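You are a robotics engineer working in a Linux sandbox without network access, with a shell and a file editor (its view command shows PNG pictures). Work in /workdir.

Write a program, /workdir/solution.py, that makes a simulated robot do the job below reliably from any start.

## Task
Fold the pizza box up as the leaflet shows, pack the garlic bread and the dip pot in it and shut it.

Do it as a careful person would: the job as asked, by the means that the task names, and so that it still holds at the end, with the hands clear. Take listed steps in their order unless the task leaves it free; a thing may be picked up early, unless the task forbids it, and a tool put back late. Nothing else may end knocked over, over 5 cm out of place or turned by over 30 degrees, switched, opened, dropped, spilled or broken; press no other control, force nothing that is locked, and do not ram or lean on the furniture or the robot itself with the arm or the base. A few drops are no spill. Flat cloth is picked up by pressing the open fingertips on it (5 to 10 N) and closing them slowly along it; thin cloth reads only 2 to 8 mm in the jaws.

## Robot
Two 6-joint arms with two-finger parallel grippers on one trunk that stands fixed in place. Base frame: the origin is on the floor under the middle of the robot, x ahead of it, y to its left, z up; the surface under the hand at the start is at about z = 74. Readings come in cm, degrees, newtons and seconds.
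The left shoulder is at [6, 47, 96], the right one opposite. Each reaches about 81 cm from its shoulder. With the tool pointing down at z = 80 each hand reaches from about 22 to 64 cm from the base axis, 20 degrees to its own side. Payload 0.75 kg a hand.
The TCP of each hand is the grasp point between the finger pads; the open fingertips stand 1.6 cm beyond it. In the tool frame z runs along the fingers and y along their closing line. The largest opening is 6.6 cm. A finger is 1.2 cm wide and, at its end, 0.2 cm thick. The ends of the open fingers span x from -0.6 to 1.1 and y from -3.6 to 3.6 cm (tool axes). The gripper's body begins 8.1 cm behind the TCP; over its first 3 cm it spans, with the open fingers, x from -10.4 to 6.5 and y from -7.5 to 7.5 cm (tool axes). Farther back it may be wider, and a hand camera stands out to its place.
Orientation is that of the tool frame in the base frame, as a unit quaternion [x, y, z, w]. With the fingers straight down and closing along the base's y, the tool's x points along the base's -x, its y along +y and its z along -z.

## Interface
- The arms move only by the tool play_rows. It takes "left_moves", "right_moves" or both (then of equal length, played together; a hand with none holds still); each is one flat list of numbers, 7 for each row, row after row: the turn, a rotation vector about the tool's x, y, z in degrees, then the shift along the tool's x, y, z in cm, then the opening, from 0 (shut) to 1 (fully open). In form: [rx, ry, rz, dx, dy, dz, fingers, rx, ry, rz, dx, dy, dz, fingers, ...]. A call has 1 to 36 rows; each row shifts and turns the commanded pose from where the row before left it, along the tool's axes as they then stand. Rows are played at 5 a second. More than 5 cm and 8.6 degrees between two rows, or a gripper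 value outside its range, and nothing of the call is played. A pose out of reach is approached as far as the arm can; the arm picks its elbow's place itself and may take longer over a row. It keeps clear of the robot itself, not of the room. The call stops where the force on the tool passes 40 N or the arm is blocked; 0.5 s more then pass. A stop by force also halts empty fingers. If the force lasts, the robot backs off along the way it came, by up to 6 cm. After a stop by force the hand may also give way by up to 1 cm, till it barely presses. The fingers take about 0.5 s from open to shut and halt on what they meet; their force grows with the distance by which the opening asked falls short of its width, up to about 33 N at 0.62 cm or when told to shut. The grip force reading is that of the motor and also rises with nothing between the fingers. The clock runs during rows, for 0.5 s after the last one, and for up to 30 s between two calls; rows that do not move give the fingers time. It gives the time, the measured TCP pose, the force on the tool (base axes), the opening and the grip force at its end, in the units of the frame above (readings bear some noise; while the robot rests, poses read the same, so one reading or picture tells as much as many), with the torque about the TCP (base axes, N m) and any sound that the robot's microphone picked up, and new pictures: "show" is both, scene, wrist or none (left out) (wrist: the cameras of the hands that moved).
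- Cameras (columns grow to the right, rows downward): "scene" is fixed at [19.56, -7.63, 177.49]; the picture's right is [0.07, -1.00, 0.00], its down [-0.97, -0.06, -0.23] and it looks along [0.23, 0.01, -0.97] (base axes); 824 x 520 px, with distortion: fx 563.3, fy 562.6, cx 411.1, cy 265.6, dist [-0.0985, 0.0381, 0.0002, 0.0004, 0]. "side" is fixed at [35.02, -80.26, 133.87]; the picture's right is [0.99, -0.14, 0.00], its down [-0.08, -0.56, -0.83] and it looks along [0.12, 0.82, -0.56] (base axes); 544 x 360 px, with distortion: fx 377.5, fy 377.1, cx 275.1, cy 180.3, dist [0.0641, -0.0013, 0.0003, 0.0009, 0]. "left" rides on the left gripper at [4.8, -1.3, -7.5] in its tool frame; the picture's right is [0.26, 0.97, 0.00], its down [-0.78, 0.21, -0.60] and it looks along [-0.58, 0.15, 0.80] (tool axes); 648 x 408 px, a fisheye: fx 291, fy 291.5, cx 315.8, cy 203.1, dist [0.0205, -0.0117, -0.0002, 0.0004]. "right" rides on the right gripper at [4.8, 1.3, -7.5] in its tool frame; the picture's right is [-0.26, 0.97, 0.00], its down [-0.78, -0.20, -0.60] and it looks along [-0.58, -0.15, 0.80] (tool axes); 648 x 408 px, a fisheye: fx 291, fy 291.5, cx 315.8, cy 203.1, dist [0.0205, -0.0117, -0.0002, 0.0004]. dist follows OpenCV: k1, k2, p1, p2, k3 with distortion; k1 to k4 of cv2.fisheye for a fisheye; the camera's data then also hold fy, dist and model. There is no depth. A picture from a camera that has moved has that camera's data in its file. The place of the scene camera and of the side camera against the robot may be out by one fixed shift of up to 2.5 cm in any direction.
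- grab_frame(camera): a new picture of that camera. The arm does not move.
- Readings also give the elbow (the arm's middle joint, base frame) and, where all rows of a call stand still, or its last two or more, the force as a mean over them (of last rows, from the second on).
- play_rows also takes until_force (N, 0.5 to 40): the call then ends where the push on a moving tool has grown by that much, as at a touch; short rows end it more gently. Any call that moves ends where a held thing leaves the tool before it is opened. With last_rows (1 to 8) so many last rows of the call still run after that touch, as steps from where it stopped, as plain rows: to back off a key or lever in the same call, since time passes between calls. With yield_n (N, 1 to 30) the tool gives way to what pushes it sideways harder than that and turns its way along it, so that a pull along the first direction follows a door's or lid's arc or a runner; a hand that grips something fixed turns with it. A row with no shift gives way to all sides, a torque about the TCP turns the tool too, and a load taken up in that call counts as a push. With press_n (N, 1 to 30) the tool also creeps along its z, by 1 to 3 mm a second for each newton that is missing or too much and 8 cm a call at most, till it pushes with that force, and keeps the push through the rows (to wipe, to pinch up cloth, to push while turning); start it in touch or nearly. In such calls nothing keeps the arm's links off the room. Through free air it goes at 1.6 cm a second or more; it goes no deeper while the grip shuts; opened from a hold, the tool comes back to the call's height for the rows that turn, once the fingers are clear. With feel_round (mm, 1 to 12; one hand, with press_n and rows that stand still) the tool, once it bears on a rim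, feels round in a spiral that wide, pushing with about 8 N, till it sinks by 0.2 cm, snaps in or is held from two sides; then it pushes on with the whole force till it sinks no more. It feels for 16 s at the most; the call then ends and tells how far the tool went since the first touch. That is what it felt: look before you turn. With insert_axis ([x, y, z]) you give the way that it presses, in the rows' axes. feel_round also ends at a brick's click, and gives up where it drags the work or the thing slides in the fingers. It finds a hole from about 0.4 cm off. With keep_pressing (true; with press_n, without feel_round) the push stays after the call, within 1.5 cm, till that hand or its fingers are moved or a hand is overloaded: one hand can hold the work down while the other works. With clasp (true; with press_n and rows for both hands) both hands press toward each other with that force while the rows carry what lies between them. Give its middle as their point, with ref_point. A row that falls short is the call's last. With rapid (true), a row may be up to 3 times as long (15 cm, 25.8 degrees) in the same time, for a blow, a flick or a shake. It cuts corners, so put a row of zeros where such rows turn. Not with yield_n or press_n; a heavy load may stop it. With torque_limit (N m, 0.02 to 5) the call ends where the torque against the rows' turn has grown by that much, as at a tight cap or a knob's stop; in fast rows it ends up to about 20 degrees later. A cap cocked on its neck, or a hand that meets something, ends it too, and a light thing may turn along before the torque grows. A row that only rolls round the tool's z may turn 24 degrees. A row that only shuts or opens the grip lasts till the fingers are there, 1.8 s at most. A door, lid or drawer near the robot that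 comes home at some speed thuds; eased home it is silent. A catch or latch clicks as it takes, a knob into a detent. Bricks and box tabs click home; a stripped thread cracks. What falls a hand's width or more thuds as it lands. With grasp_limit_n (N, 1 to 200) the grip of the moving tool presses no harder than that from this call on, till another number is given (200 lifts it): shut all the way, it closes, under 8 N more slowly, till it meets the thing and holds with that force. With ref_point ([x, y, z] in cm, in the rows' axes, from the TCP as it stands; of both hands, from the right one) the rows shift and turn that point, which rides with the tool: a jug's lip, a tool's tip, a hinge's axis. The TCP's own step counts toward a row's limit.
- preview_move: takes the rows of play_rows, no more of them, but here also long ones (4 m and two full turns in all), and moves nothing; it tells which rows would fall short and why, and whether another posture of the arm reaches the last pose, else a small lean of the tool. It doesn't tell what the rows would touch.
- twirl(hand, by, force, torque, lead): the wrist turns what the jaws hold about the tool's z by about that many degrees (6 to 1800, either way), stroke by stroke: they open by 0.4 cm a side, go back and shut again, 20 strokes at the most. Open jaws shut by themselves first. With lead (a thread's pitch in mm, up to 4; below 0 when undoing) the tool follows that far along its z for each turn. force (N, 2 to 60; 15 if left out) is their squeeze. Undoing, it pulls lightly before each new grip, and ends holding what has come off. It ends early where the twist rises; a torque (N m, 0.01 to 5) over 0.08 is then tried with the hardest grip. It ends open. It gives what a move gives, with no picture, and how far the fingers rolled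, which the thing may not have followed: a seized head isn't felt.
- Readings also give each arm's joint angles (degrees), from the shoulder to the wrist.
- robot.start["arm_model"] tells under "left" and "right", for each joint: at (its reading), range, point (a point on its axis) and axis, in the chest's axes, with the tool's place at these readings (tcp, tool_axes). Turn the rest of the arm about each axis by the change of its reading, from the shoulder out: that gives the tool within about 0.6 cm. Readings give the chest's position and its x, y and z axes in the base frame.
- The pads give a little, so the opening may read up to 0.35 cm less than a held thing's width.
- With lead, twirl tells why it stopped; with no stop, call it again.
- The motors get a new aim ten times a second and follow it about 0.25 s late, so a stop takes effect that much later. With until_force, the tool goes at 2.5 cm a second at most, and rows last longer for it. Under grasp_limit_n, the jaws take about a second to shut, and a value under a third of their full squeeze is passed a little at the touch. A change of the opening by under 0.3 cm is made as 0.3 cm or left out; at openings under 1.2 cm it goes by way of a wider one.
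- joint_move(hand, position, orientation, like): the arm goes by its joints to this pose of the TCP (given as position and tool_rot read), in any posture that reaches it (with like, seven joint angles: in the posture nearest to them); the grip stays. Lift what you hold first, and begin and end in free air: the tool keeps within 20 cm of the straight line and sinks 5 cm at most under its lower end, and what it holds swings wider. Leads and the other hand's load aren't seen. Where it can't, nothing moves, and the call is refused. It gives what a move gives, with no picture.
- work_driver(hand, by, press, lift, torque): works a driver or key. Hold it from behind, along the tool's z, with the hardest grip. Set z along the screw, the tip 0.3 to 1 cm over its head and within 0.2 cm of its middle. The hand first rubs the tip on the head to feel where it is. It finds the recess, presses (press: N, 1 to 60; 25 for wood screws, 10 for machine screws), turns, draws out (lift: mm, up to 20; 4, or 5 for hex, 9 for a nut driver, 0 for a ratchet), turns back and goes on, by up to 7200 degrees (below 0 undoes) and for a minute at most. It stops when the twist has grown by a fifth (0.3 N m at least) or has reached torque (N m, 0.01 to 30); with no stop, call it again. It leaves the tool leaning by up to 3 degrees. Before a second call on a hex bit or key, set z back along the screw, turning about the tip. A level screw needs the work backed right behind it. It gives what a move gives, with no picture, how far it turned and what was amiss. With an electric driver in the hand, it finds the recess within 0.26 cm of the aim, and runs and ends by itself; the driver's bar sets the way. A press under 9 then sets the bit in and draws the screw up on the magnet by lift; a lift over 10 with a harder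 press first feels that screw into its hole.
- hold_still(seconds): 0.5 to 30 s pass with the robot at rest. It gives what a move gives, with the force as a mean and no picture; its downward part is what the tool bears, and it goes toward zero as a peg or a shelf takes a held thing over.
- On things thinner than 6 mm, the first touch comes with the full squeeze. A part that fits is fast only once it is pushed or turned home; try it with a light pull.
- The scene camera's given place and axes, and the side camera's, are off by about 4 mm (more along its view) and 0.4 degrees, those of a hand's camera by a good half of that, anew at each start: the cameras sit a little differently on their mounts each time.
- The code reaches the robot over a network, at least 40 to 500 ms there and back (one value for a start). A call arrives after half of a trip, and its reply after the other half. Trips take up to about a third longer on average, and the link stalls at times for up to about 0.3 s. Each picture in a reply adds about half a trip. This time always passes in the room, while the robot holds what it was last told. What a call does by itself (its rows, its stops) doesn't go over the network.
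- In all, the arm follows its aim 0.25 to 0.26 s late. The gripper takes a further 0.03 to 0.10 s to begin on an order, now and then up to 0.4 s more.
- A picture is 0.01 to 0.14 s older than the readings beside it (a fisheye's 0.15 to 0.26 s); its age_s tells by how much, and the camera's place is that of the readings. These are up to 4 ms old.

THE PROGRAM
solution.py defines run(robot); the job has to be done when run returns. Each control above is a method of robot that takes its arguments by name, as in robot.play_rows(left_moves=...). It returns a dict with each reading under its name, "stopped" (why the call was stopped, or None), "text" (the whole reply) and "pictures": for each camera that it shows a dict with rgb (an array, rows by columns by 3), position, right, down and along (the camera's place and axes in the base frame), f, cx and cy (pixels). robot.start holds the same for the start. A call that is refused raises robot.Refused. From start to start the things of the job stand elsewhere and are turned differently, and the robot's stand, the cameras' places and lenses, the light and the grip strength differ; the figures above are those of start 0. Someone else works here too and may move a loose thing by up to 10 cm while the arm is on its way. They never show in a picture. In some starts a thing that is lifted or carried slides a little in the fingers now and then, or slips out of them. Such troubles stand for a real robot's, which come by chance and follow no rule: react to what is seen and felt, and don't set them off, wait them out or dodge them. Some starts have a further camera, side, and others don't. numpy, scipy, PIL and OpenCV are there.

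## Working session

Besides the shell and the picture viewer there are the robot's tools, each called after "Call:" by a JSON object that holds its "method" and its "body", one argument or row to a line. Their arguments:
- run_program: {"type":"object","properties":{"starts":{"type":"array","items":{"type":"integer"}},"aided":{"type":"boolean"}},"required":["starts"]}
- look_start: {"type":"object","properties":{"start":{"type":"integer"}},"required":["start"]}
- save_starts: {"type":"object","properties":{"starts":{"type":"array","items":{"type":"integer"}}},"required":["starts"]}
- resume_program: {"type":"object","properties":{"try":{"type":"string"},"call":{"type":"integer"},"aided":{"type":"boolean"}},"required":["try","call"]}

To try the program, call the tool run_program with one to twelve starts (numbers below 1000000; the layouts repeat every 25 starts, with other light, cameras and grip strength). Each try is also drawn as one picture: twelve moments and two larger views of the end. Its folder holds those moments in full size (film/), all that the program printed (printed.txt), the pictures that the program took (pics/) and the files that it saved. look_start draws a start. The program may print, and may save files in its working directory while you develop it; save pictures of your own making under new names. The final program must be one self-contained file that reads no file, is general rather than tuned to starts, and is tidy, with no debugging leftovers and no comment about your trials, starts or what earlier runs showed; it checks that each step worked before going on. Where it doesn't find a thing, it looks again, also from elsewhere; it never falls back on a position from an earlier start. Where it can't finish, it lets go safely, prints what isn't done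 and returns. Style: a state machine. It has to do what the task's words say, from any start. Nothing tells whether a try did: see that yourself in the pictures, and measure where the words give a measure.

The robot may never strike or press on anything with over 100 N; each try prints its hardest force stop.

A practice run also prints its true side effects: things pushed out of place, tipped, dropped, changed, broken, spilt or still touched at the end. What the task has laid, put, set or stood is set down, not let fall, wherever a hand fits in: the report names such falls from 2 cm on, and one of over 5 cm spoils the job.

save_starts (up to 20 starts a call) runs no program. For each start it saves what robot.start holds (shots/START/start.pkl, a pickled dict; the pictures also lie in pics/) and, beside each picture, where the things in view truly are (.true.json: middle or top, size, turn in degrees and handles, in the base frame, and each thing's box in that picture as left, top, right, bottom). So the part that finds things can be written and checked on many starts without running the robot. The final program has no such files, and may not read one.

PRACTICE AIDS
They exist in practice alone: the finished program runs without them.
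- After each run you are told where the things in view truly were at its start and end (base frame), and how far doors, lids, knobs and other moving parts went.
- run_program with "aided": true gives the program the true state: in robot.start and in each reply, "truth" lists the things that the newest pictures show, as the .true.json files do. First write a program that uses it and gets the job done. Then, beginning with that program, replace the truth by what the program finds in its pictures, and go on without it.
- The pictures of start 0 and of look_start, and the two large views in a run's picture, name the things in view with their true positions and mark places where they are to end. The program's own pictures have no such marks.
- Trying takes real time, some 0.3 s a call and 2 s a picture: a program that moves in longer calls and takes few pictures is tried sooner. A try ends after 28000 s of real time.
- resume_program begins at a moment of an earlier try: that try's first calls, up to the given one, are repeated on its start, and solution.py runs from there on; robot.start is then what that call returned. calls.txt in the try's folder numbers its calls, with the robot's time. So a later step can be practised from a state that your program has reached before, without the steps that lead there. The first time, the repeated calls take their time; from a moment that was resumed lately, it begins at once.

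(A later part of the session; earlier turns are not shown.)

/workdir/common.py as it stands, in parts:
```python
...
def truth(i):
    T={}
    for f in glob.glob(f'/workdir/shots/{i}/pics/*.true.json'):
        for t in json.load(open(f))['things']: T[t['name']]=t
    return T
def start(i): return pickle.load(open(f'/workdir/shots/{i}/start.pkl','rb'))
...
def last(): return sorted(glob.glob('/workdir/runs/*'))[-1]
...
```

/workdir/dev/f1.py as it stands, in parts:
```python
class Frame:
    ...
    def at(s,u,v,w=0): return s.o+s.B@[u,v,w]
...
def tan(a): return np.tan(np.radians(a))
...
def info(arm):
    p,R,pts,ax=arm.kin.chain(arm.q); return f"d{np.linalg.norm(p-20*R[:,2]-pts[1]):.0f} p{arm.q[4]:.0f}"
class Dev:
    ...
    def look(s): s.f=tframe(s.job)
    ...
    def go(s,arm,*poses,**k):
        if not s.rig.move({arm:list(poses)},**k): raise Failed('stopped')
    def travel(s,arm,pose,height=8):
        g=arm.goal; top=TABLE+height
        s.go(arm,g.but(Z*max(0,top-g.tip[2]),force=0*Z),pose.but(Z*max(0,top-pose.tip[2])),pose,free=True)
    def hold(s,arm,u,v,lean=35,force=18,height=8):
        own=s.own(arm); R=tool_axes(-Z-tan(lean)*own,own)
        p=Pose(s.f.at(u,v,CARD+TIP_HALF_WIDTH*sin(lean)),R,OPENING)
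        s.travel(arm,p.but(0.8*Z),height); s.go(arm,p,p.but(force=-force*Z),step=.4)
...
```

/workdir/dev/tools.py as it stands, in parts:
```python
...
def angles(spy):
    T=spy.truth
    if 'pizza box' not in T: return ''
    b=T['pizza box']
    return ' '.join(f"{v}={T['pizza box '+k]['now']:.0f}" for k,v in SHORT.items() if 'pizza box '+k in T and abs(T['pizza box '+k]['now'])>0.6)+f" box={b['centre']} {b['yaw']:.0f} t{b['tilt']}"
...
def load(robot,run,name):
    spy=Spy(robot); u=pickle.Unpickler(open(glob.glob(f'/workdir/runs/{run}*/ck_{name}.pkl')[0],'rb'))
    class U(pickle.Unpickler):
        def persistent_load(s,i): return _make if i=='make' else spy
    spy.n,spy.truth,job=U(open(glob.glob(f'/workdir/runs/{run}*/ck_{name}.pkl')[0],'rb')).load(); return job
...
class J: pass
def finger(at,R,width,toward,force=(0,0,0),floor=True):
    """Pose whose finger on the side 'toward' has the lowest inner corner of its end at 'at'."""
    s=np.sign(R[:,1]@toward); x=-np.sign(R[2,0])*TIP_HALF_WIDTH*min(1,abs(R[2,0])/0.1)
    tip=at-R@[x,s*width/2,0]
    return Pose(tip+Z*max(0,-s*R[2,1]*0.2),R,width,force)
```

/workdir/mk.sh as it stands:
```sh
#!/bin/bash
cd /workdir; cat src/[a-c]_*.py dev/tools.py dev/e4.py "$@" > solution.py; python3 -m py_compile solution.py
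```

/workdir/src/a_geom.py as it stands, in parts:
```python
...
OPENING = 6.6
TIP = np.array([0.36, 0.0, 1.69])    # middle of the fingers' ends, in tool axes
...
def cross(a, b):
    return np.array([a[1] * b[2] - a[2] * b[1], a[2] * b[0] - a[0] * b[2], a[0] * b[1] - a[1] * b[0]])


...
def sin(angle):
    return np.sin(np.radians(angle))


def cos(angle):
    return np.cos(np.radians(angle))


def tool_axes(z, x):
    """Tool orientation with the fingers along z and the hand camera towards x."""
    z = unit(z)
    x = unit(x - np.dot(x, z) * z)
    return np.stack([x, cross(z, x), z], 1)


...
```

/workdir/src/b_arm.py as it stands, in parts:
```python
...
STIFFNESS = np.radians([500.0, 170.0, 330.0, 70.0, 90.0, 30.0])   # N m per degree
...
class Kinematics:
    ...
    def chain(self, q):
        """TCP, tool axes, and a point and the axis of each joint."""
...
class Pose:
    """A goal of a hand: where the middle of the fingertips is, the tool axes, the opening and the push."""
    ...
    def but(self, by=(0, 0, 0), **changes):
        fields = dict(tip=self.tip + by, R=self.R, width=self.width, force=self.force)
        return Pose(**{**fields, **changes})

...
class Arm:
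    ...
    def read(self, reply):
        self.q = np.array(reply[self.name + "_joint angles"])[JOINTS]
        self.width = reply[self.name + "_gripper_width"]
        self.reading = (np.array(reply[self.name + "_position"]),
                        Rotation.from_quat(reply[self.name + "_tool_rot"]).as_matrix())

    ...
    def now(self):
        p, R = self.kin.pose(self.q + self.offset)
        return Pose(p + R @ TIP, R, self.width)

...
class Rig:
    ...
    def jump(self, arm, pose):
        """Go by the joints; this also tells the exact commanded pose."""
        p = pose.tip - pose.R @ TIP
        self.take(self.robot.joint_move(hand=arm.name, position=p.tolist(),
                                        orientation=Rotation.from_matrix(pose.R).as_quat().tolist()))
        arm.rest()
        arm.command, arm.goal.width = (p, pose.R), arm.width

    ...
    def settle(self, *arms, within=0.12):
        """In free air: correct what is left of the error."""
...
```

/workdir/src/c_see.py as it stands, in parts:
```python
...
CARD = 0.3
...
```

```bash
cd /workdir && cat dev/f1.py common.py
```

```text
class Frame:
    def __init__(s,o,U,V): s.o,s.U,s.V=np.asarray(o,float),U,V; s.B=np.stack([U,V,Z],1)
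    def at(s,u,v,w=0): return s.o+s.B@[u,v,w]
    def local(s,p): return (p-s.o)@s.B
def tan(a): return np.tan(np.radians(a))
def tframe(job):
    T=job.rig.robot.truth; b=T['pizza box']; c=np.array(b['centre'][:2]); yaw=b['yaw']
    V=turn(Z*yaw)[:,1]
    if 'pizza box lid' in T:
        d=unit(np.r_[np.array(T['pizza box lid']['centre'][:2])-c,0])
        if d@V>0.9997: V=d
    U=cross(V,Z); U=U*np.sign(U[0])
    return Frame(np.r_[c+job.place[:2]-job.t0[:2],TABLE],U,V)
def info(arm):
    p,R,pts,ax=arm.kin.chain(arm.q); return f"d{np.linalg.norm(p-20*R[:,2]-pts[1]):.0f} p{arm.q[4]:.0f}"
class Dev:
    def __init__(s,job):
        s.job=job; s.rig=job.rig; s.spy=job.rig.robot; s.look()
        s.B=s.rig.arms['left' if s.f.V[1]>0 else 'right']; s.A=s.rig.arms['right' if s.f.V[1]>0 else 'left']
    def look(s): s.f=tframe(s.job)
    def st(s,tag,a): print(tag,(a.now().tip-a.goal.tip)@s.f.B,'|F|%.0f'%np.linalg.norm(s.spy.last[a.name+'_contact_force']),info(a),angles(s.spy))
    def own(s,arm): return s.f.V if arm is s.B else -s.f.V
    def go(s,arm,*poses,**k):
        if not s.rig.move({arm:list(poses)},**k): raise Failed('stopped')
    def travel(s,arm,pose,height=8):
        g=arm.goal; top=TABLE+height
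        s.go(arm,g.but(Z*max(0,top-g.tip[2]),force=0*Z),pose.but(Z*max(0,top-pose.tip[2])),pose,free=True)
    def hold(s,arm,u,v,lean=35,force=18,height=8):
        own=s.own(arm); R=tool_axes(-Z-tan(lean)*own,own)
        p=Pose(s.f.at(u,v,CARD+TIP_HALF_WIDTH*sin(lean)),R,OPENING)
        s.travel(arm,p.but(0.8*Z),height); s.go(arm,p,p.but(force=-force*Z),step=.4)
    def drag(s,arm,v,centre,V):
        s.hold(arm,0,v,30,6); f=s.f; g=arm.goal
        a=np.degrees(np.arctan2(cross(f.V,V)[2],f.V@V)); S=turn(Z*a)
        end=g.but(tip=np.r_[centre,TABLE]+S@(g.tip-f.o),R=S@g.R)
        end=end.but(force=g.force+2.5*unit(end.tip-g.tip))
        s.go(arm,end,end.but(force=0*Z),end.but(1.5*Z,force=0*Z),step=1.2,swing=3); s.look()
    def lift(s,arm,hinge,N,L,own,push=11,lean=12,upto=38,pull=5):
        R=tool_axes(-Z-0.15*N-tan(lean)*own,own)
        if lean: R=turn(6*np.sign(cross(own,N)[2])*Z)@R
        P=lambda r,w,f=0*Z:finger(hinge+r*N+w*Z,R,OPENING,N,f)
        s.travel(arm,P(L+.8,.6)); s.rig.settle(arm)
        s.go(arm,P(L+.8,0),P(L+.8,0,-1.5*Z),P(L,0,-Z),P(L,0,-Z-push*.5*N),P(L,0,-Z-push*N),step=.4); s.st('push',arm)
        def arc(a):
            rad=cos(a)*N+sin(a)*Z; return P(L*cos(a),L*sin(a),-push*rad*min(1,1.3-a/50)+pull*min(1,a/14)*(cos(a)*Z-sin(a)*N))
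        s.go(arm,*[arc(a) for a in np.arange(2,upto+1,3)],step=.6); s.st('lifted',arm)
        s.go(arm,P(L+1.2,L*sin(upto)),step=1)
    def fold(s,arm,hinge,N,L,own,lean=30,upto=168):
        R=tool_axes(-Z-0.17*N-tan(lean)*own,own); r=L-1.2
        def arc(a):
            t=cos(a)*Z-sin(a)*N
            if a<=90: return finger(hinge+(L*cos(a)+.15-.17*min(1.2,L*sin(a)-.3))*N+max(.3,L*sin(a)-1.2)*Z,R,OPENING,N,4*t*min(1,a/35)-1.5*N*cos(a))
            return finger(hinge+r*(cos(a)*N+sin(a)*Z)+.15*Z-.15*t,R,OPENING,N,4.5*t)
        s.travel(arm,finger(hinge+(L+1.2)*N+.4*Z,R,OPENING,N),3); s.rig.settle(arm,within=.2)
        s.go(arm,*[arc(a) for a in np.arange(15,91,7.5)],step=1); s.st('at90',arm)
        s.go(arm,*[arc(a) for a in np.linspace(98,upto,9)],step=1); s.st('flat',arm)
        s.go(arm,*[arc(a).but(force=0*Z) for a in np.linspace(upto-10,95,7)],arc(90).but(1.5*N+.5*Z,force=0*Z),step=1.2); s.st('free',arm)
def run(robot):
    job=load(robot,'012','cal'); d=Dev(job); A,B=d.A,d.B
    d.go(A,Pose([32,-32,92],DOWN,6.6),free=True)
    d.drag(B,12,[38.5,-10],Y); d.st('dragged',B)
    d.hold(B,0,2); d.look(); d.st('held',B); ckpt(job,'held')
    for sd in (1,-1):
        d.look(); d.lift(A,d.f.at(sd*9.17,-2.5),sd*d.f.U,4.87,-d.f.V); d.st('rel',A)
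        d.look(); d.fold(A,d.f.at(sd*9.17,-6),sd*d.f.U,4.87,-d.f.V); ckpt(job,f'side{sd}')
    dump(d.spy)
import pickle,json,glob,numpy as np,cv2
def truth(i):
    T={}
    for f in glob.glob(f'/workdir/shots/{i}/pics/*.true.json'):
        for t in json.load(open(f))['things']: T[t['name']]=t
    return T
def start(i): return pickle.load(open(f'/workdir/shots/{i}/start.pkl','rb'))
def project(c,P):
    P=np.asarray(P,float).reshape(-1,3)-np.array(c['position'])
    X=P@np.array(c['right']);Y=P@np.array(c['down']);Z=P@np.array(c['along'])
    d=np.array(c['dist'])
    if c['model']=='fisheye':
        r=np.hypot(X,Y);th=np.arctan2(r,Z);t2=th*th
        td=th*(1+d[0]*t2+d[1]*t2**2+d[2]*t2**3+d[3]*t2**4)
        x=X/np.maximum(r,1e-9)*td;y=Y/np.maximum(r,1e-9)*td
    else:
        a=X/Z;b=Y/Z;r2=a*a+b*b;k=1+d[0]*r2+d[1]*r2**2+d[4]*r2**3
        x=a*k+2*d[2]*a*b+d[3]*(r2+2*a*a);y=b*k+d[2]*(r2+2*b*b)+2*d[3]*a*b
    return np.stack([c['f']*x+c['cx'],c['fy']*y+c['cy']],-1)
def ortho(c,o,yaw,ur,vr,res,z=74.3):
    u=np.arange(ur[0],ur[1],res);v=np.arange(vr[0],vr[1],res)
    U,V=np.meshgrid(u,v);cs,sn=np.cos(np.radians(yaw)),np.sin(np.radians(yaw))
    P=np.stack([o[0]+cs*U-sn*V,o[1]+sn*U+cs*V,np.full(U.shape,z)],-1)
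    px=project(c,P).reshape(U.shape+(2,)).astype(np.float32)
    return cv2.remap(c['rgb'],px[...,0],px[...,1],cv2.INTER_CUBIC)
from scipy.spatial.transform import Rotation as Rot
np.set_printoptions(precision=2, suppress=True, linewidth=200)
def plane(c,o,a,b,ar,br,res):
    U,V=np.meshgrid(np.arange(ar[0],ar[1],res),np.arange(br[0],br[1],res))
    P=np.asarray(o)+U[...,None]*a+V[...,None]*b
    px=project(c,P).reshape(U.shape+(2,)).astype(np.float32)
    return cv2.remap(c['rgb'],px[...,0],px[...,1],cv2.INTER_CUBIC)
def gam(x,g=0.6): return (255*(x/255.)**g).astype(np.uint8)
def pose(r,h): return np.array(r[h+'_position']),Rot.from_quat(r[h+'_tool_rot']).as_matrix()
def last(): return sorted(glob.glob('/workdir/runs/*'))[-1]
def log(d=None): return pickle.load(open((d or last())+'/log.pkl','rb'))
def sheet(ims,cols,path='m1.png',scale=1.0):
    h=max(i.shape[0] for i in ims);w=max(i.shape[1] for i in ims)
    ims=[np.pad(i,((0,h-i.shape[0]),(0,w-i.shape[1]),(0,0))) for i in ims]
    while len(ims)%cols: ims.append(np.zeros_like(ims[0]))
    m=np.vstack([np.hstack(ims[r:r+cols]) for r in range(0,len(ims),cols)])
    cv2.imwrite('/workdir/'+path,cv2.resize(m,None,fx=scale,fy=scale,interpolation=cv2.INTER_AREA if scale<1 else cv2.INTER_CUBIC)[...,::-1])
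def label(im,t):
    im=im.copy();cv2.putText(im,str(t),(4,16),0,0.55,(255,255,0),2);return im
```

View /workdir/start0/pics/000_scene.png

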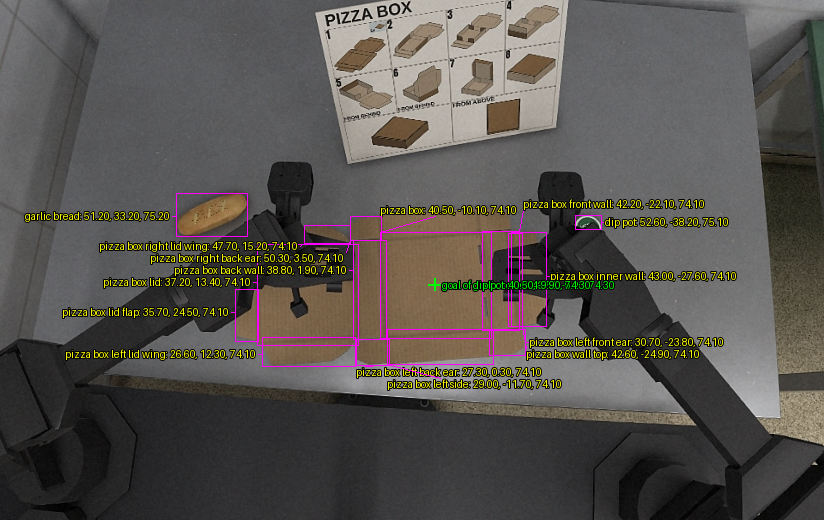

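```bash
cd /workdir && ls runs | tail -5 && ls runs/028_start1 runs/028_start1/film && cat runs/028_start1/printed.txt | head -50; cat runs/027_start8/solution.py 2>/dev/null | tail -40; cat dev/a5.py
```

```text
024_start8
025_start8
026_start8
027_start8
028_start1
runs/028_start1:
calls.txt
ck_held.pkl
ck_side1.pkl
film
film.png
pics
printed.txt
solution.py

runs/028_start1/film:
00_17s.png
01_22s.png
02_28s.png
03_28s.png
04_33s.png
05_41s.png
06_46s.png
07_51s.png
08_58s.png
09_58s.png
10_64s.png
11_64s.png
dragged [-0.08 -0.08 -0.18] |F|20 d47 p34  box=[39.0, -9.0, 74.2] 1 t0
held [-0.04 -0.05 -0.24] |F|31 d54 p35  box=[39.0, -9.0, 74.1] 1 t0
CKPT held 25
push [-0.   -0.18  0.04] |F|35 d57 p74  box=[39.0, -9.0, 74.1] 1 t0
lifted [-0.78  0.14 -0.61] |F|32 d57 p76  box=[39.0, -9.0, 74.1] 1 t0
rel [-0.27 -0.07  0.  ] |F|33 d58 p80  box=[39.0, -9.0, 74.1] 1 t0
at90 [-0.48  0.02 -0.41] |F|21 d48 p56  box=[39.0, -9.0, 74.1] 1 t0
flat [-0.52 -0.3  -0.66] |F|7 d45 p48  box=[39.0, -9.0, 74.1] 1 t0
free [-0.3  -0.05 -0.05] |F|20 d49 p58  box=[39.0, -9.0, 74.1] 1 t0
CKPT side1 39
push [-0.07  0.1   0.14] |F|17 d37 p22  box=[39.0, -9.0, 74.1] 1 t0
lifted [0.35 0.03 0.13] |F|11 d37 p27  box=[39.0, -9.0, 74.1] 1 t0
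rel [ 0.01 -0.07 -0.13] |F|16 d36 p26  box=[39.0, -9.0, 74.1] 1 t0
   TEXT 44 right hand out of reach, approached as far as the arm can: row 4 (row 4: the arm can't take that pose from this posture; short by 0.9 cm and 6.0 degrees)
stopped: out of reach
Traceback (most recent call last):
  File "solution.py", line 659, in run
    d.look(); d.fold(A,d.f.at(sd*9.17,-6),sd*d.f.U,4.87,-d.f.V); ckpt(job,f'side{sd}')
              ~~~~~~^^^^^^^^^^^^^^^^^^^^^^^^^^^^^^^^^^^^^^^^^^^
  File "solution.py", line 648, in fold
    s.travel(arm,finger(hinge+(L+1.2)*N+.4*Z,R,OPENING,N),3); s.rig.settle(arm,within=.2)
    ~~~~~~~~^^^^^^^^^^^^^^^^^^^^^^^^^^^^^^^^^^^^^^^^^^^^^^^^
  File "solution.py", line 621, in travel
    s.go(arm,g.but(Z*max(0,top-g.tip[2]),force=0*Z),pose.but(Z*max(0,top-pose.tip[2])),pose,free=True)
    ~~~~^^^^^^^^^^^^^^^^^^^^^^^^^^^^^^^^^^^^^^^^^^^^^^^^^^^^^^^^^^^^^^^^^^^^^^^^^^^^^^^^^^^^^^^^^^^^^^
  File "solution.py", line 618, in go
    if not s.rig.move({arm:list(poses)},**k): raise Failed('stopped')
           ~~~~~~~~~~^^^^^^^^^^^^^^^^^^^^^^^
  File "solution.py", line 225, in move
    return self.play(plans, free, options)
           ~~~~~~~~~^^^^^^^^^^^^^^^^^^^^^^
  File "solution.py", line 254, in play
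    self.stopped(reply["stopped"] or "out of reach", plans)
    ~~~~~~~~~~~~^^^^^^^^^^^^^^^^^^^^^^^^^^^^^^^^^^^^^^^^^^^
  File "solution.py", line 264, in stopped
    raise Failed(why)
<run_path>.Failed: out of reach
def cal(robot):
    spy=Spy(robot); rig=Rig(spy); job=J(); job.rig=rig; t0=time.process_time()
    for a in rig.arms.values(): rig.jump(a,Pose([28,a.side*52,104],DOWN,6.6))
    views=[rig.picture(c) for c in rig.cameras if c not in HANDS]
    def bal(v,centre):
        g=v.table_colour(v.given,centre)
        if g is not None: v.balance(g)
    for v in views: bal(v,[42,0])
    place,score=match_blank(views[0],views[0].given,np.r_[-60:61:3,120:241:3]); print('coarse',place,score,angles(spy))
    mid=on_table(place,np.array([0,8.,0]))
    for k in range(5):
      for a in rig.arms.values():
        s=a.side
        dx,dy,h,z,x=[(-4,20,26,(0,-.1,-1),(-1,-.2,0)),(-6,16,16,(0,-.6,-1),(-1,.5,0)),(-8,17,20,(.1,-.7,-1),(-.2,1,0)),(2,22,14,(.2,-.3,-1),(.6,1,0)),(-10,24,22,(.4,-.2,-1),(-1,1,0))][k]
        m=np.array([1,s,1]); job.__dict__.setdefault('w',{})[a]=[Pose([40+dx,mid[1]+s*dy,TABLE+h],tool_axes(m*z,-m*x*[1,1,1]*-1),6.6)]
      rig.move(job.w,free=True)
      for a in rig.arms.values():
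        v=rig.picture(a.name); bal(v,place); views.append(v)
    t1=time.process_time(); place,err,share=calibrate(views,place); print(place,share,time.process_time()-t1)
    for k,e in err.items(): print(k,e)
    for a in rig.arms.values(): a.offset=err[a.name][6:]; a.goal=a.now()
    job.place,job.err=place,err; del job.w
    job.t0=spy.truth['pizza box']['centre']; ckpt(job,'cal'); return job
def run(robot):
    job=load(robot,'018','in'); rig=job.rig; spy=rig.robot; F,L=rig.arms['left'],rig.arms['right']
    def frame():
        b=spy.truth['pizza box']; return np.r_[job.place[:2]+np.array(b['centre'][:2])-job.t0[:2],TABLE],turn(Z*b['yaw'])
    o,B=frame(); U,V=B[:,0],B[:,1]; W=lambda u,v,w:o+B@[u,v,w]; N=U
    hold=finger(W(4.3,3,CARD),L.goal.R,6.6,U)
    rig.move({L:[L.goal.but(Z,force=0*Z),hold.but(Z),hold,hold.but(force=-18*Z)]},step=.7); print(angles(spy))
    o,B=frame(); U,V=B[:,0],B[:,1]
    R=tool_axes(-Z-0.15*N+0.15*V,-V); P=lambda r,w,f=0,wd=6.6:finger(W(r,-1,w),R,6.6,N,-f*Z).but(width=wd)
    def st(tag): print(tag,(F.now().tip-F.goal.tip)@B,np.round(spy.last['left_contact_force']@B),spy.truth['pizza box right side']['now'],angles(spy))
    rig.move({F:[P(14.7,6),P(14.7,0.6)]},free=True); rig.settle(F)
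    rig.move({F:[P(14.7,0.0),P(14.7,0,2),P(13.3,0,1),P(12.6,0,1)]},step=.4); st('push')
    for a in (4,8,12,16,20,25,30,40,50,60):
        rig.move({F:[P(9.17+4.87*cos(a)-1.45*min(1,(75-a)/50),4.87*sin(a))]},step=.4); st(a)
        if a>12 and spy.truth['pizza box right side']['now']<1: break
    rig.move({F:[P(16,F.goal.tip[2]-74)]},step=1); st('rel')
    dump(spy)
from fit0 import *
C=[];
for h in HANDS:
    v=[]
    for i in range(40):
        s=start(i);c=dict(s['pictures'][h]);p,R=pose(s,h)
        c['position']=(c['position']-p)@R
        for k in('right','down','along'): c[k]=c[k]@R
        v.append(np.r_[c['position'],c['right'],c['down'],c['along']]);c['w']=s[h+'_gripper_width'];C.append(c)
    print(h,np.mean(v,0).round(4).tolist(),np.std(v,0).round(3).tolist())
def model(m,w=6.6):
    # end edge, inner face's -x edge, outer face's +x edge
    P=[];T=[];N=[]
    for s in(1,-1):
        for t in np.linspace(.2,.8,6): P.append([t*1.0,s*w/2,m[0]+m[5]*t]);T.append([1,0,0]);N.append([0,0,1])
        for t in np.linspace(.3,2,6): P.append([m[1]+m[2]*t,s*w/2,1.6-t]);T.append([m[2],0,-1]);N.append([-1,0,0])
        for t in np.linspace(.3,2,6): P.append([m[3]+m[4]*t,s*(w/2+.15+.41*t),1.6-t]);T.append([m[4],s*.41,-1]);N.append([1,0,0])
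    return map(np.array,(P,T,N))
def meas(c,x,m,r):
    P,T,N=model(m,c['w']);cc=moved(c,x);a=project(cc,P);t=project(cc,P+.05*T)-a;t/=np.linalg.norm(t,axis=1)[:,None];n=np.c_[t[:,1],-t[:,0]]
    n*=np.sign(((project(cc,P+0.05*N)-a)*n).sum(1))[:,None]
    s=cv2.GaussianBlur(c['rgb'].astype(np.float32).sum(2),(0,0),.8);k=np.arange(-r-1,r+1.01,.25);q=a[:,None]+k[None,:,None]*n[:,None]
    I=map_coordinates(s,[q[...,1],q[...,0]],order=1);G=I[:,8:]-I[:,:-8]
    return a+k[4:-4][G.argmax(1)][:,None]*n,n
m=np.array([1.6,0,-.45,1.0,.2,0]);xs=np.zeros((80,6))
for r in(12,8,4,3):
    Ms=[meas(c,x,m,r) for c,x in zip(C,xs)]
    rs=lambda i,x,m:((project(moved(C[i],x),next(model(m,C[i]['w'])))-Ms[i][0])*Ms[i][1]).sum(1)
    for it in range(2):
        m=least_squares(lambda m:np.concatenate([rs(i,xs[i]-xs[i//40*40:i//40*40+40].mean(0),m) for i in range(80)]),m,loss='soft_l1').x
        xs=np.array([least_squares(lambda x:np.r_[rs(i,x,m),x[:3]/.2,x[3:]/.25],np.zeros(6),loss='soft_l1').x for i in range(80)])
    print(m.round(3),xs[:40].mean(0),xs[40:].mean(0),xs.std(0),np.mean([np.abs(rs(i,xs[i],m)).mean() for i in range(80)]))
print(xs[[1,41,8,48]])
```

```bash
cd /workdir && for r in 024 025 026 027; do echo == $r; cut -c1-150 runs/${r}_*/printed.txt | head -16; done; python3 -c "
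from common import *
for i in range(25):
    s=start(i);T=truth(i);b=T['pizza box']
    print(i,b['centre'],round(b['yaw']),np.round(s['chest position'],1),np.round(np.array(s['arm_model']['left']['point'][1])+s['chest position'],1),'side' in s['pictures'],[k for k in T if not k.startswith('pizza')], T['garlic bread']['centre'][:2] if 'garlic bread' in T else '',T['dip pot']['centre'][:2] if 'dip pot' in T else '')
" | sed "s/\['[^]]*\]//"
```

```text
== 024
push [-0.1  -1.09 -0.07] [ 15. -15.  10.] [0.2, -0.0, -0.0] 0
0.3 [-0.07 -0.78 -0.24] [ 6. -8. -8.] [0.5, 0.0, 0.0] 0
0.6 [-0.07 -0.8  -0.35] [  2.  -5. -11.] [1.7, 0.0, 0.0] 0
1 [-0.05 -0.83 -0.44] [ -3.  -4. -11.] [2.8, 0.9, 0.5] 0
1.5 [-0.06 -0.8  -0.48] [  2.  -7. -11.] [4.2, 2.0, 1.6] 0
2 [-0.08 -0.89 -0.47] [  3.  -7. -10.] [5.8, 3.4, 2.8] 0
2.5 [-0.06 -0.89 -0.5 ] [  2.  -7. -11.] [7.4, 4.8, 4.2] 0
3 [-0.12 -0.92 -0.53] [  3.  -7. -10.] [8.7, 6.3, 5.5] 0
4 [-0.15 -0.95 -0.5 ] [  4.  -7. -10.] [11.8, 9.2, 8.2] 0
5 [-0.15 -0.86 -0.37] [ 5. -9. -8.] [16.1, 12.5, 11.3] 0
6 [-0.12 -0.86 -0.22] [ 3. -8. -8.] [23.3, 12.6, 11.4] 0
7 [-0.15 -0.74  0.02] [ 2. -6. -7.] [31.7, 13.0, 11.8] 0
8 [-0.18 -0.73  0.03] [ 19. -16.   5.] [38.8, 14.7, 13.5] 0
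rel [ 0.32 -0.1  -0.05] [-17.   9.  -4.] [12.8, -1.1, -0.8] 0
== 025
push [-0.18 -1.    0.02] [ 17. -16.  12.] [0.2, -0.0, -0.0] 0
up [-0.25 -0.66  0.16] [ 18. -15.   4.] [38.9, 17.5, 14.0] 0
rel [ 0.16 -0.14 -0.04] [-4.  2.  4.] [12.9, 2.1, -0.7] 0
CKPT front 32
in [ 0.1  -0.22  0.14] [12. -5.  7.] [15.3, 2.9, -0.3] 0
arc45 [ 0.09 -0.36 -0.59] [  0.  -3. -13.] [37.4, 5.7, 1.4] 0
  back [ 0.09 -0.29 -0.41] [-4.  2.  1.] [39.0, 5.4, 1.4] 0
arc70 [ 0.09 -0.53 -0.46] [ 1. -6. -9.] [57.9, 4.5, 1.4] 0
  back [ 0.12 -0.34 -0.38] [-13.   2. -10.] [61.6, 4.5, 1.4] 0
arc90 [-0.01 -0.45 -0.3 ] [ 14. -11.   6.] [80.0, 4.5, 1.4] 0
  back [ 0.04 -0.34 -0.32] [-14.   5.  -8.] [81.1, 4.5, 1.4] 0
arc110 [-0.05 -0.3  -0.1 ] [ 12. -10.   6.] [102.4, 4.5, 1.4] 0
  back [ 0.06 -0.47 -0.25] [-14.   6.  -9.] [100.2, 4.5, 1.4] 0
  free [-0.04 -0.17 -0.12] [-0.  2.  5.] [51.7, 4.5, 1.4] 0
fw=52 wt=4 iw=1 box=[45.2, 7.0, 74.1] 179 t0
== 026
 box=[45.2, 7.2, 74.1] 179 t0
push [0.76 0.08 0.02] [ 17. -14.   7.] 0.0  box=[45.2, 7.2, 74.1] 179 t0
3 [ 0.8   0.05 -0.24] [  4.   3. -10.] 0.2  box=[45.2, 7.2, 74.1] 179 t0
6 [ 0.82  0.05 -0.42] [  1.   7. -11.] 1.4 Rs=1 box=[45.2, 7.2, 74.1] 179 t0
9 [ 0.85  0.05 -0.51] [  4.   3. -13.] 3.3 Rs=3 box=[45.2, 7.2, 74.1] 179 t0
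12 [ 0.86  0.11 -0.56] [  6.  -0. -12.] 4.7 Rs=5 box=[45.2, 7.2, 74.1] 179 t0
16 [ 0.96  0.08 -0.66] [  6.   2. -13.] 7.5 Rs=8 box=[45.2, 7.2, 74.1] 179 t0
20 [-0.07 -0.13 -0.06] [ 2. -2. -9.] 0.3  box=[45.2, 7.2, 74.1] 179 t0
rel [-0.05 -0.23 -0.25] [-11.  14.  -6.] 0.3  box=[45.2, 7.2, 74.1] 179 t0
== 027
 box=[45.2, 7.2, 74.1] 179 t0
push [1.44 0.32 0.02] [ 25. -20.  13.] -0.0  box=[45.2, 7.2, 74.1] 179 t0
4 [ 1.47  0.32 -0.24] [ 18. -10.  -6.] 1.5 Rs=2 box=[45.2, 7.2, 74.1] 179 t0
8 [ 1.44  0.31 -0.47] [17. -7. -9.] 3.0 Rs=3 box=[45.2, 7.2, 74.1] 179 t0
12 [ 1.54  0.29 -0.74] [  9.   5. -12.] 3.5 Rs=4 box=[45.2, 7.2, 74.1] 179 t0
16 [ 1.55  0.28 -0.79] [ 12.  -1. -13.] 6.5 Rs=6 box=[45.2, 7.2, 74.1] 178 t0
20 [ 1.61  0.23 -0.97] [ 12.  -0. -13.] 8.7 Rs=9 box=[45.2, 7.2, 74.1] 178 t0
25 [ 1.77  0.26 -1.14] [ 14.  -2. -13.] 11.8 Rs=12 box=[45.3, 7.2, 74.1] 178 t0
30 [ 1.71  0.3  -1.29] [ 14.  -2. -14.] 14.0 Rs=14 box=[45.3, 7.2, 74.1] 178 t0
40 [ 1.58  0.24 -1.13] [ 14.  -2. -12.] 24.8 Rs=25 box=[45.3, 7.2, 74.1] 178 t0
50 [ 1.33  0.24 -0.78] [13. -4. -9.] 37.4 Rs=37 box=[45.3, 7.2, 74.1] 178 t0
60 [ 0.04 -0.07 -0.15] [ 0.  0. -8.] 15.3 Rs=15 box=[45.3, 7.2, 74.1] 178 t0
rel [-0.09 -0.01 -0.13] [-11.  15.  -6.] 15.3 Rs=15 box=[45.3, 7.2, 74.1] 178 t0
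0 [40.5, -10.1, 74.1] 8 [-0. -0. 96.] [ 6. 47. 96.] True  [51.2, 33.2] [52.6, -38.2]
1 [38.6, -1.4, 74.1] 7 [-0. -0. 96.] [ 6. 47. 96.] True  [56.6, 39.3] [41.4, -38.5]
2 [45.0, 5.6, 74.1] 171 [-0. -0. 96.] [ 6. 47. 96.] True  [62.2, 31.6] [26.2, -38.0]
3 [41.4, -5.5, 74.1] 18 [ 0.  0. 96.] [ 6. 47. 96.] True  [49.4, 32.9] [39.4, -34.3]
4 [39.6, -22.9, 74.1] 29 [-0. -0. 96.] [ 6. 47. 96.] True  [31.7, 26.7] [54.8, -51.4]
5 [42.5, -5.0, 74.1] 6 [ 0.  0. 96.] [ 6. 47. 96.] True  [26.4, 41.8] [34.5, -33.7]
6 [43.7, 0.7, 74.1] 6 [-0.  0. 96.] [ 6. 47. 96.] True  [54.4, 47.5] [60.4, -33.3]
7 [50.1, -0.7, 74.1] -10 [ 0.  0. 96.] [ 6. 47. 96.] True  [36.9, 37.7] [56.1, -30.3]
8 [43.6, 6.7, 74.1] 178 [ 0.  0. 96.] [ 6. 47. 96.] True  [45.6, 40.9] [56.0, -35.7]
9 [42.1, -0.1, 74.1] 7 [-0.  0. 96.] [ 6. 47. 96.] True  [64.8, 45.7] [50.8, -39.4]
10 [45.2, -4.9, 74.1] 16 [ 0.  0. 96.] [ 6. 47. 96.] True  [56.1, 48.4] [67.2, -26.5]
11 [46.8, 3.8, 74.1] 158 [-0. -0. 96.] [ 6. 47. 96.] True  [38.9, 40.5] [54.4, -34.0]
12 [38.7, 10.7, 74.1] 167 [ 0.  0. 96.] [ 6. 47. 96.] True  [61.0, 38.2] [40.5, -35.7]
13 [40.4, -11.9, 74.1] 42 [-0. -0. 96.] [ 6. 47. 96.] True  [50.4, 32.1] [24.2, -30.6]
14 [47.8, 3.8, 74.1] -176 [ 0. -0. 96.] [ 6. 47. 96.] True  [52.0, 37.2] [44.2, -41.0]
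15 [36.7, 4.7, 74.1] 170 [ 0.  0. 96.] [ 6. 47. 96.] True  [45.7, 52.6] [49.5, -28.6]
16 [35.9, 7.5, 74.1] -175 [ 0. -0. 96.] [ 6. 47. 96.] True  [43.4, 43.3] [26.8, -33.9]
17 [45.9, 7.1, 74.1] -10 [ 0.  0. 96.] [ 6. 47. 96.] True  [50.2, 55.6] [46.0, -28.3]
18 [44.8, -5.3, 74.1] 0 [ 0.  0. 96.] [ 6. 47. 96.] True  [38.6, 42.3] [28.2, -35.3]
19 [38.3, -2.2, 74.1] -26 [ 0. -0. 96.] [ 6. 47. 96.] True  [34.9, 45.0] [27.3, -33.4]
20 [40.2, 0.4, 74.1] 14 [-0.  0. 96.] [ 6. 47. 96.] True  [48.4, 42.1] [44.5, -29.4]
21 [40.0, -16.8, 74.1] -13 [ 0.  0. 96.] [ 6. 47. 96.] True  [57.3, 31.0] [52.8, -48.9]
22 [39.2, 5.0, 74.1] 49 [-0. -0. 96.] [ 6. 47. 96.] True  [36.6, 51.8] [27.2, -31.1]
23 [47.4, -8.0, 74.1] 19 [ 0.  0. 96.] [ 6. 47. 96.] True  [59.2, 31.2] [43.5, -39.7]
24 [48.7, -4.5, 74.1] 5 [-0. -0. 96.] [ 6. 47. 96.] True  [40.9, 42.0] [57.8, -30.8]
```

View /workdir/runs/028_start1/film.png

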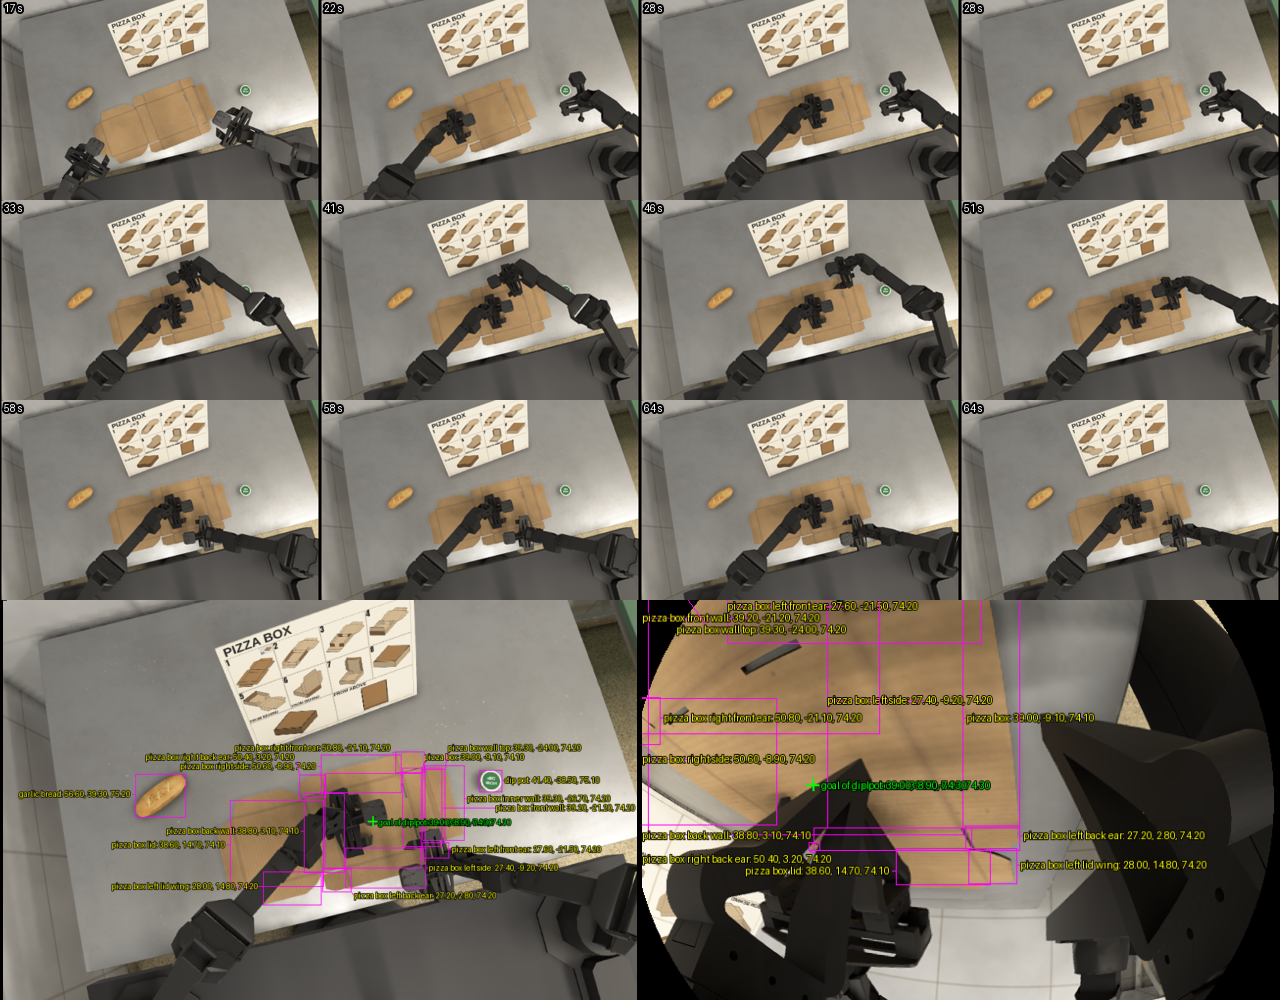

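```bash
cd /workdir && python3 - <<'E'
import re
s=open('dev/f1.py').read()
open('dev/f0.py','w').write(s[:s.index('def run(robot)')])
E
cat > dev/x1.py <<'E'
def stiff(arm):
    p,R,pts,ax=arm.kin.chain(arm.q); J=np.cross(ax,p+R@TIP-pts).T/100
    return np.linalg.inv(J@np.diag(1/np.degrees(STIFFNESS))@J.T)/100
def run(robot):
    job=load(robot,'028','held'); d=Dev(job); A,B=d.A,d.B; spy=d.spy
    for sd,name in ((-1,'left'),(1,'right')):
      for tilt,lean,ov in ((8,0,1.5),(0,0,1.5),(8,12,1.5),(-8,0,1.5),(16,0,1.5)):
        d.look(); f=d.f; N=sd*f.U; hinge=f.at(sd*9.17,-2.5); L=4.87; own=-f.V
        R=tool_axes(-Z-tan(tilt)*N-tan(lean)*own,own)
        P=lambda r,w,F=0*Z:finger(hinge+r*N+w*Z,R,OPENING,N,F)
        try:
            d.travel(A,P(L+.8,.6),3); d.rig.settle(A)
            K=stiff(A); o=ov if sd<0 else ov*.7
            d.go(A,P(L+.8,0),P(L+.8,0,-2.5*Z),P(L,0,-1.5*Z),P(L-o,0,-1.5*Z),step=.4)
            e=(A.now().tip-A.goal.tip); out=f"{name} t{tilt} l{lean} K{np.diag(f.B.T@K@f.B).round(0)} e{e@N:.2f} z{e[2]:.2f} F{np.linalg.norm(spy.last[A.name+'_contact_force']):.0f} {info(A)}:"
            for h in np.arange(.5,3.1,.5):
                d.go(A,P(L-o-.06*h*h,h),step=.4); a=spy.truth[f'pizza box {name} side']['now']; e=(A.now().tip-A.goal.tip)
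                out+=f" {a:.1f}({e@N:.1f},{h+e[2]:.2f})"
                if a>10 or (h>1.4 and a<.5): break
            print(out,angles(spy)); d.go(A,P(L+1,1.2),step=1)
        except Failed as x: print(name,tilt,lean,x); d.rig.jump(A,Pose(A.now().tip+5*Z,A.now().R,6.6)); d.rig.jump(B,Pose(B.now().tip+2*Z,B.now().R,6.6)); d.hold(B,0,2,height=2)
E
./mk.sh dev/f0.py dev/x1.py
```

```text
(no output)
```

Call:
{"method": "resume_program", "body": {
  "try": "028_start1",
  "call": 25,
  "aided": true
}}

```text
start 1: the program crashed; ended at 49 s after 15 calls; force stops 1, the hardest at 40 N; side effects: pizza box is still touched; picture: runs/029_start1/film.png
truly, at the start (base frame, cm): pizza box middle [38.6, -1.4, 74.1], turned 7.0 degrees; garlic bread middle [56.6, 39.3, 75.2], turned 115.0 degrees; pizza box inside top [38.5, -1.2, 74.3], turned 7.0 degrees; dip pot middle [41.4, -38.5, 75.1], turned 73.0 degrees; pizza box back wall middle [37.0, 10.6, 74.1], turned to -0.0 degrees (shut 90.0, open 0.0); pizza box left back ear middle [25.5, 9.0, 74.1], turned to 0.0 degrees (shut 90.0, open 0.0); pizza box lid middle [35.5, 22.1, 74.1], turned to 0.0 degrees (shut 90.0, open 0.0); pizza box left lid wing middle [24.9, 21.1, 74.1], turned to 0.0 degrees (shut 90.0, open 0.0); pizza box right back ear middle [48.5, 12.1, 74.1], turned to 0.0 degrees (shut 90.0, open 0.0); pizza box left side middle [27.0, -2.9, 74.1], turned to 0.0 degrees (shut 90.0, open 0.0); pizza box left front ear middle [28.7, -15.1, 74.1], turned to -0.0 degrees (shut 90.0, open 0.0); pizza box right lid wing middle [46.0, 23.8, 74.1], turned to 0.0 degrees (shut 90.0, open 0.0); pizza box front wall middle [40.1, -13.4, 74.1], turned to -0.0 degrees (shut 90.0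, open 0.0); pizza box wall top middle [40.5, -16.2, 74.1], turned to -0.0 degrees (shut 90.0, open 0.0); pizza box inner wall middle [40.9, -18.9, 74.1], turned to 0.0 degrees (shut 90.0, open 0.0); pizza box right side middle [50.1, 0.1, 74.1], turned to 0.0 degrees (shut 90.0, open 0.0)
truly, at the end (base frame, cm): pizza box middle [39.3, -9.0, 74.1], turned 1.0 degrees; garlic bread middle [56.6, 39.3, 75.2], turned 115.0 degrees; pizza box inside top [39.3, -8.8, 74.3], turned 1.0 degrees; dip pot middle [41.4, -38.5, 75.1], turned 73.0 degrees; pizza box left side middle [27.7, -9.3, 74.2], turned to 0.0 degrees (shut 90.0, open 0.0); pizza box back wall middle [39.0, 3.1, 74.2], turned to 0.0 degrees (shut 90.0, open 0.0); pizza box left front ear middle [28.0, -21.5, 74.2], turned to 0.0 degrees (shut 90.0, open 0.0); pizza box right side middle [50.9, -8.7, 74.2], turned to 0.0 degrees (shut 90.0, open 0.0); pizza box left back ear middle [27.4, 2.8, 74.2], turned to 0.0 degrees (shut 90.0, open 0.0); pizza box front wall middle [39.6, -21.1, 74.2], turned to 0.0 degrees (shut 90.0, open 0.0); pizza box right back ear middle [50.6, 3.4, 74.2], turned to 0.1 degrees (shut 90.0, open 0.0); pizza box wall top middle [39.7, -23.9, 74.2], turned to 0.0 degrees (shut 90.0, open 0.0); pizza box right front ear middle [51.2, -20.9, 74.2], turned to 0.0 degrees (shut 90.0, open 0.0); pizza box inner wall middle [39.8, -26.6, 74.2], turned to 0.0 degrees (shut 90.0, open 0.0); pizza box lid middle [38.7, 14.7, 74.2], turned to -0.0 degrees (shut 90.0, open 0.0); pizza box left lid wing middle [28.1, 14.8, 74.2], turned to 0.0 degrees (shut 90.0, open 0.0)
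truly, parts that move: pizza box back wall turns from 90 (shut) to 0 (open) degrees: -0 at the start, -0 to -0 on the way, 0 at the end; pizza box left back ear turns from 90 (shut) to 0 (open) degrees: 0 at the start, 0 to 0 on the way, 0 at the end; pizza box lid turns from 90 (shut) to 0 (open) degrees: 0 at the start, 0 to 0 on the way, -0 at the end; pizza box left lid wing turns from 90 (shut) to 0 (open) degrees: 0 at the start, 0 to 0 on the way, 0 at the end; pizza box right back ear turns from 90 (shut) to 0 (open) degrees: 0 at the start, 0 to 0.1 on the way, 0.1 at the end; pizza box left side turns from 90 (shut) to 0 (open) degrees: 0 at the start, 0 to 13.5 on the way, 0 at the end; pizza box left front ear turns from 90 (shut) to 0 (open) degrees: -0 at the start, -0 to -0 on the way, 0 at the end; pizza box right lid wing turns from 90 (shut) to 0 (open) degrees: 0 at the start, 0 to 0 on the way, 0 at the end
left t8 l0 K[17. 12. 15.] e1.45 z0.01 F31 d41 p40: 1.8(1.3,0.18) 4.4(1.2,0.39) 9.2(1.3,0.79) 13.5(1.3,1.22) Ls=14 box=[39.2, -9.0, 74.1] 1 t0
   TEXT 39 stops so far: 1, the hardest at 40 N
   TEXT 39 stopped in row 9 (right hand): the force on the tool passed its limit at 40 N (the readings are from after the stop); the commanded pose is now the measured one
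stopped: stopped in row 9 (right hand): the force on the tool passed its limit at 40 N (the readings are from after the stop); the commanded pose is now the measured one
left 0 0 stopped
Traceback (most recent call last):
  File "solution.py", line 665, in run
    d.go(A,P(L+.8,0),P(L+.8,0,-2.5*Z),P(L,0,-1.5*Z),P(L-o,0,-1.5*Z),step=.4)
    ~~~~^^^^^^^^^^^^^^^^^^^^^^^^^^^^^^^^^^^^^^^^^^^^^^^^^^^^^^^^^^^^^^^^^^^^
  File "solution.py", line 618, in go
    if not s.rig.move({arm:list(poses)},**k): raise Failed('stopped')
                                              ^^^^^^^^^^^^^^^^^^^^^^^
<run_path>.Failed: stopped

During handling of the above exception, another exception occurred:

Traceback (most recent call last):
  File "solution.py", line 672, in run
    except Failed as x: print(name,tilt,lean,x); d.rig.jump(A,Pose(A.now().tip+5*Z,A.now().R,6.6)); d.rig.jump(B,Pose(B.now().tip+2*Z,B.now().R,6.6)); d.hold(B,0,2,height=2)
                                                 ~~~~~~~~~~^^^^^^^^^^^^^^^^^^^^^^^^^^^^^^^^^^^^^^^
  File "solution.py", line 217, in jump
    self.take(self.robot.joint_move(hand=arm.name, position=p.tolist(),
              ~~~~~~~~~~~~~~~~~~~~~^^^^^^^^^^^^^^^^^^^^^^^^^^^^^^^^^^^^
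  File "solution.py", line 534, in call
    s.n+=1; r=f(**k); s.last=r if 'time' in r else s.__dict__.get('last'); s.time=r.get('time',s.time)
              ~^^^^^
Refused: it found no way there; nothing moved
```

```bash
cd /workdir && cat > dev/x2.py <<'E'
def run(robot):
    job=load(robot,'028','held'); d=Dev(job); A,B=d.A,d.B; spy=d.spy
    for sd,name in ((-1,'left'),(1,'right')):
      for down,grip in ((15,8),(15,12),(15,18),(10,12),(22,18)):
        d.look(); f=d.f; N=sd*f.U; hinge=f.at(sd*9.17,-4); L=4.87; own=-f.V
        RR=lambda th:tool_axes(-Z*cos(th)+sin(th)*N,own)
        R=RR(-4); P=lambda r,w,F=0*Z:finger(hinge+r*N+w*Z,R,OPENING,N,F)
        d.travel(A,P(L+.6,.6),2); d.rig.settle(A)
        d.go(A,P(L+.6,0),P(L+.6,0,-1.5*Z),P(L,0,-1.5*Z-2*N),step=.4)
        piv=hinge+(L-6.58)*N+CARD*Z
        Q=lambda th,w,F:finger(piv,RR(th),6.58,-N,F).but(width=w)
        d.go(A,Q(-3.5,6.6,-down*Z),step=.4); e=(A.now().tip-A.goal.tip)@f.B
        d.go(A,Q(-3,5,-down*Z),Q(-3,5,-down*Z),Q(-3,5,-down*Z),grasp_limit_n=grip)
        out=f"{name} N{down} g{grip} e{e} F{np.linalg.norm(spy.last[A.name+'_contact_force']):.0f} {info(A)} w{A.width} {spy.last[A.name+'_gripper_force']}:"
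        for th in np.arange(0,15,3):
            d.go(A,Q(th,5,-down*Z),step=.4,swing=1.5); a=spy.truth[f'pizza box {name} side']['now']; n=A.now()
            out+=f" {a:.1f}({np.degrees(np.arcsin(n.R[:,2]@N)):.1f},{A.width})"
            if a>10 or (th>5 and a<.5): break
        print(out,angles(spy)); d.go(A,A.goal.but(width=6.6),A.goal.but(Z+N,width=6.6,force=0*Z),step=1,grasp_limit_n=200)
E
./mk.sh dev/f0.py dev/x2.py
```

```text
(no output)
```

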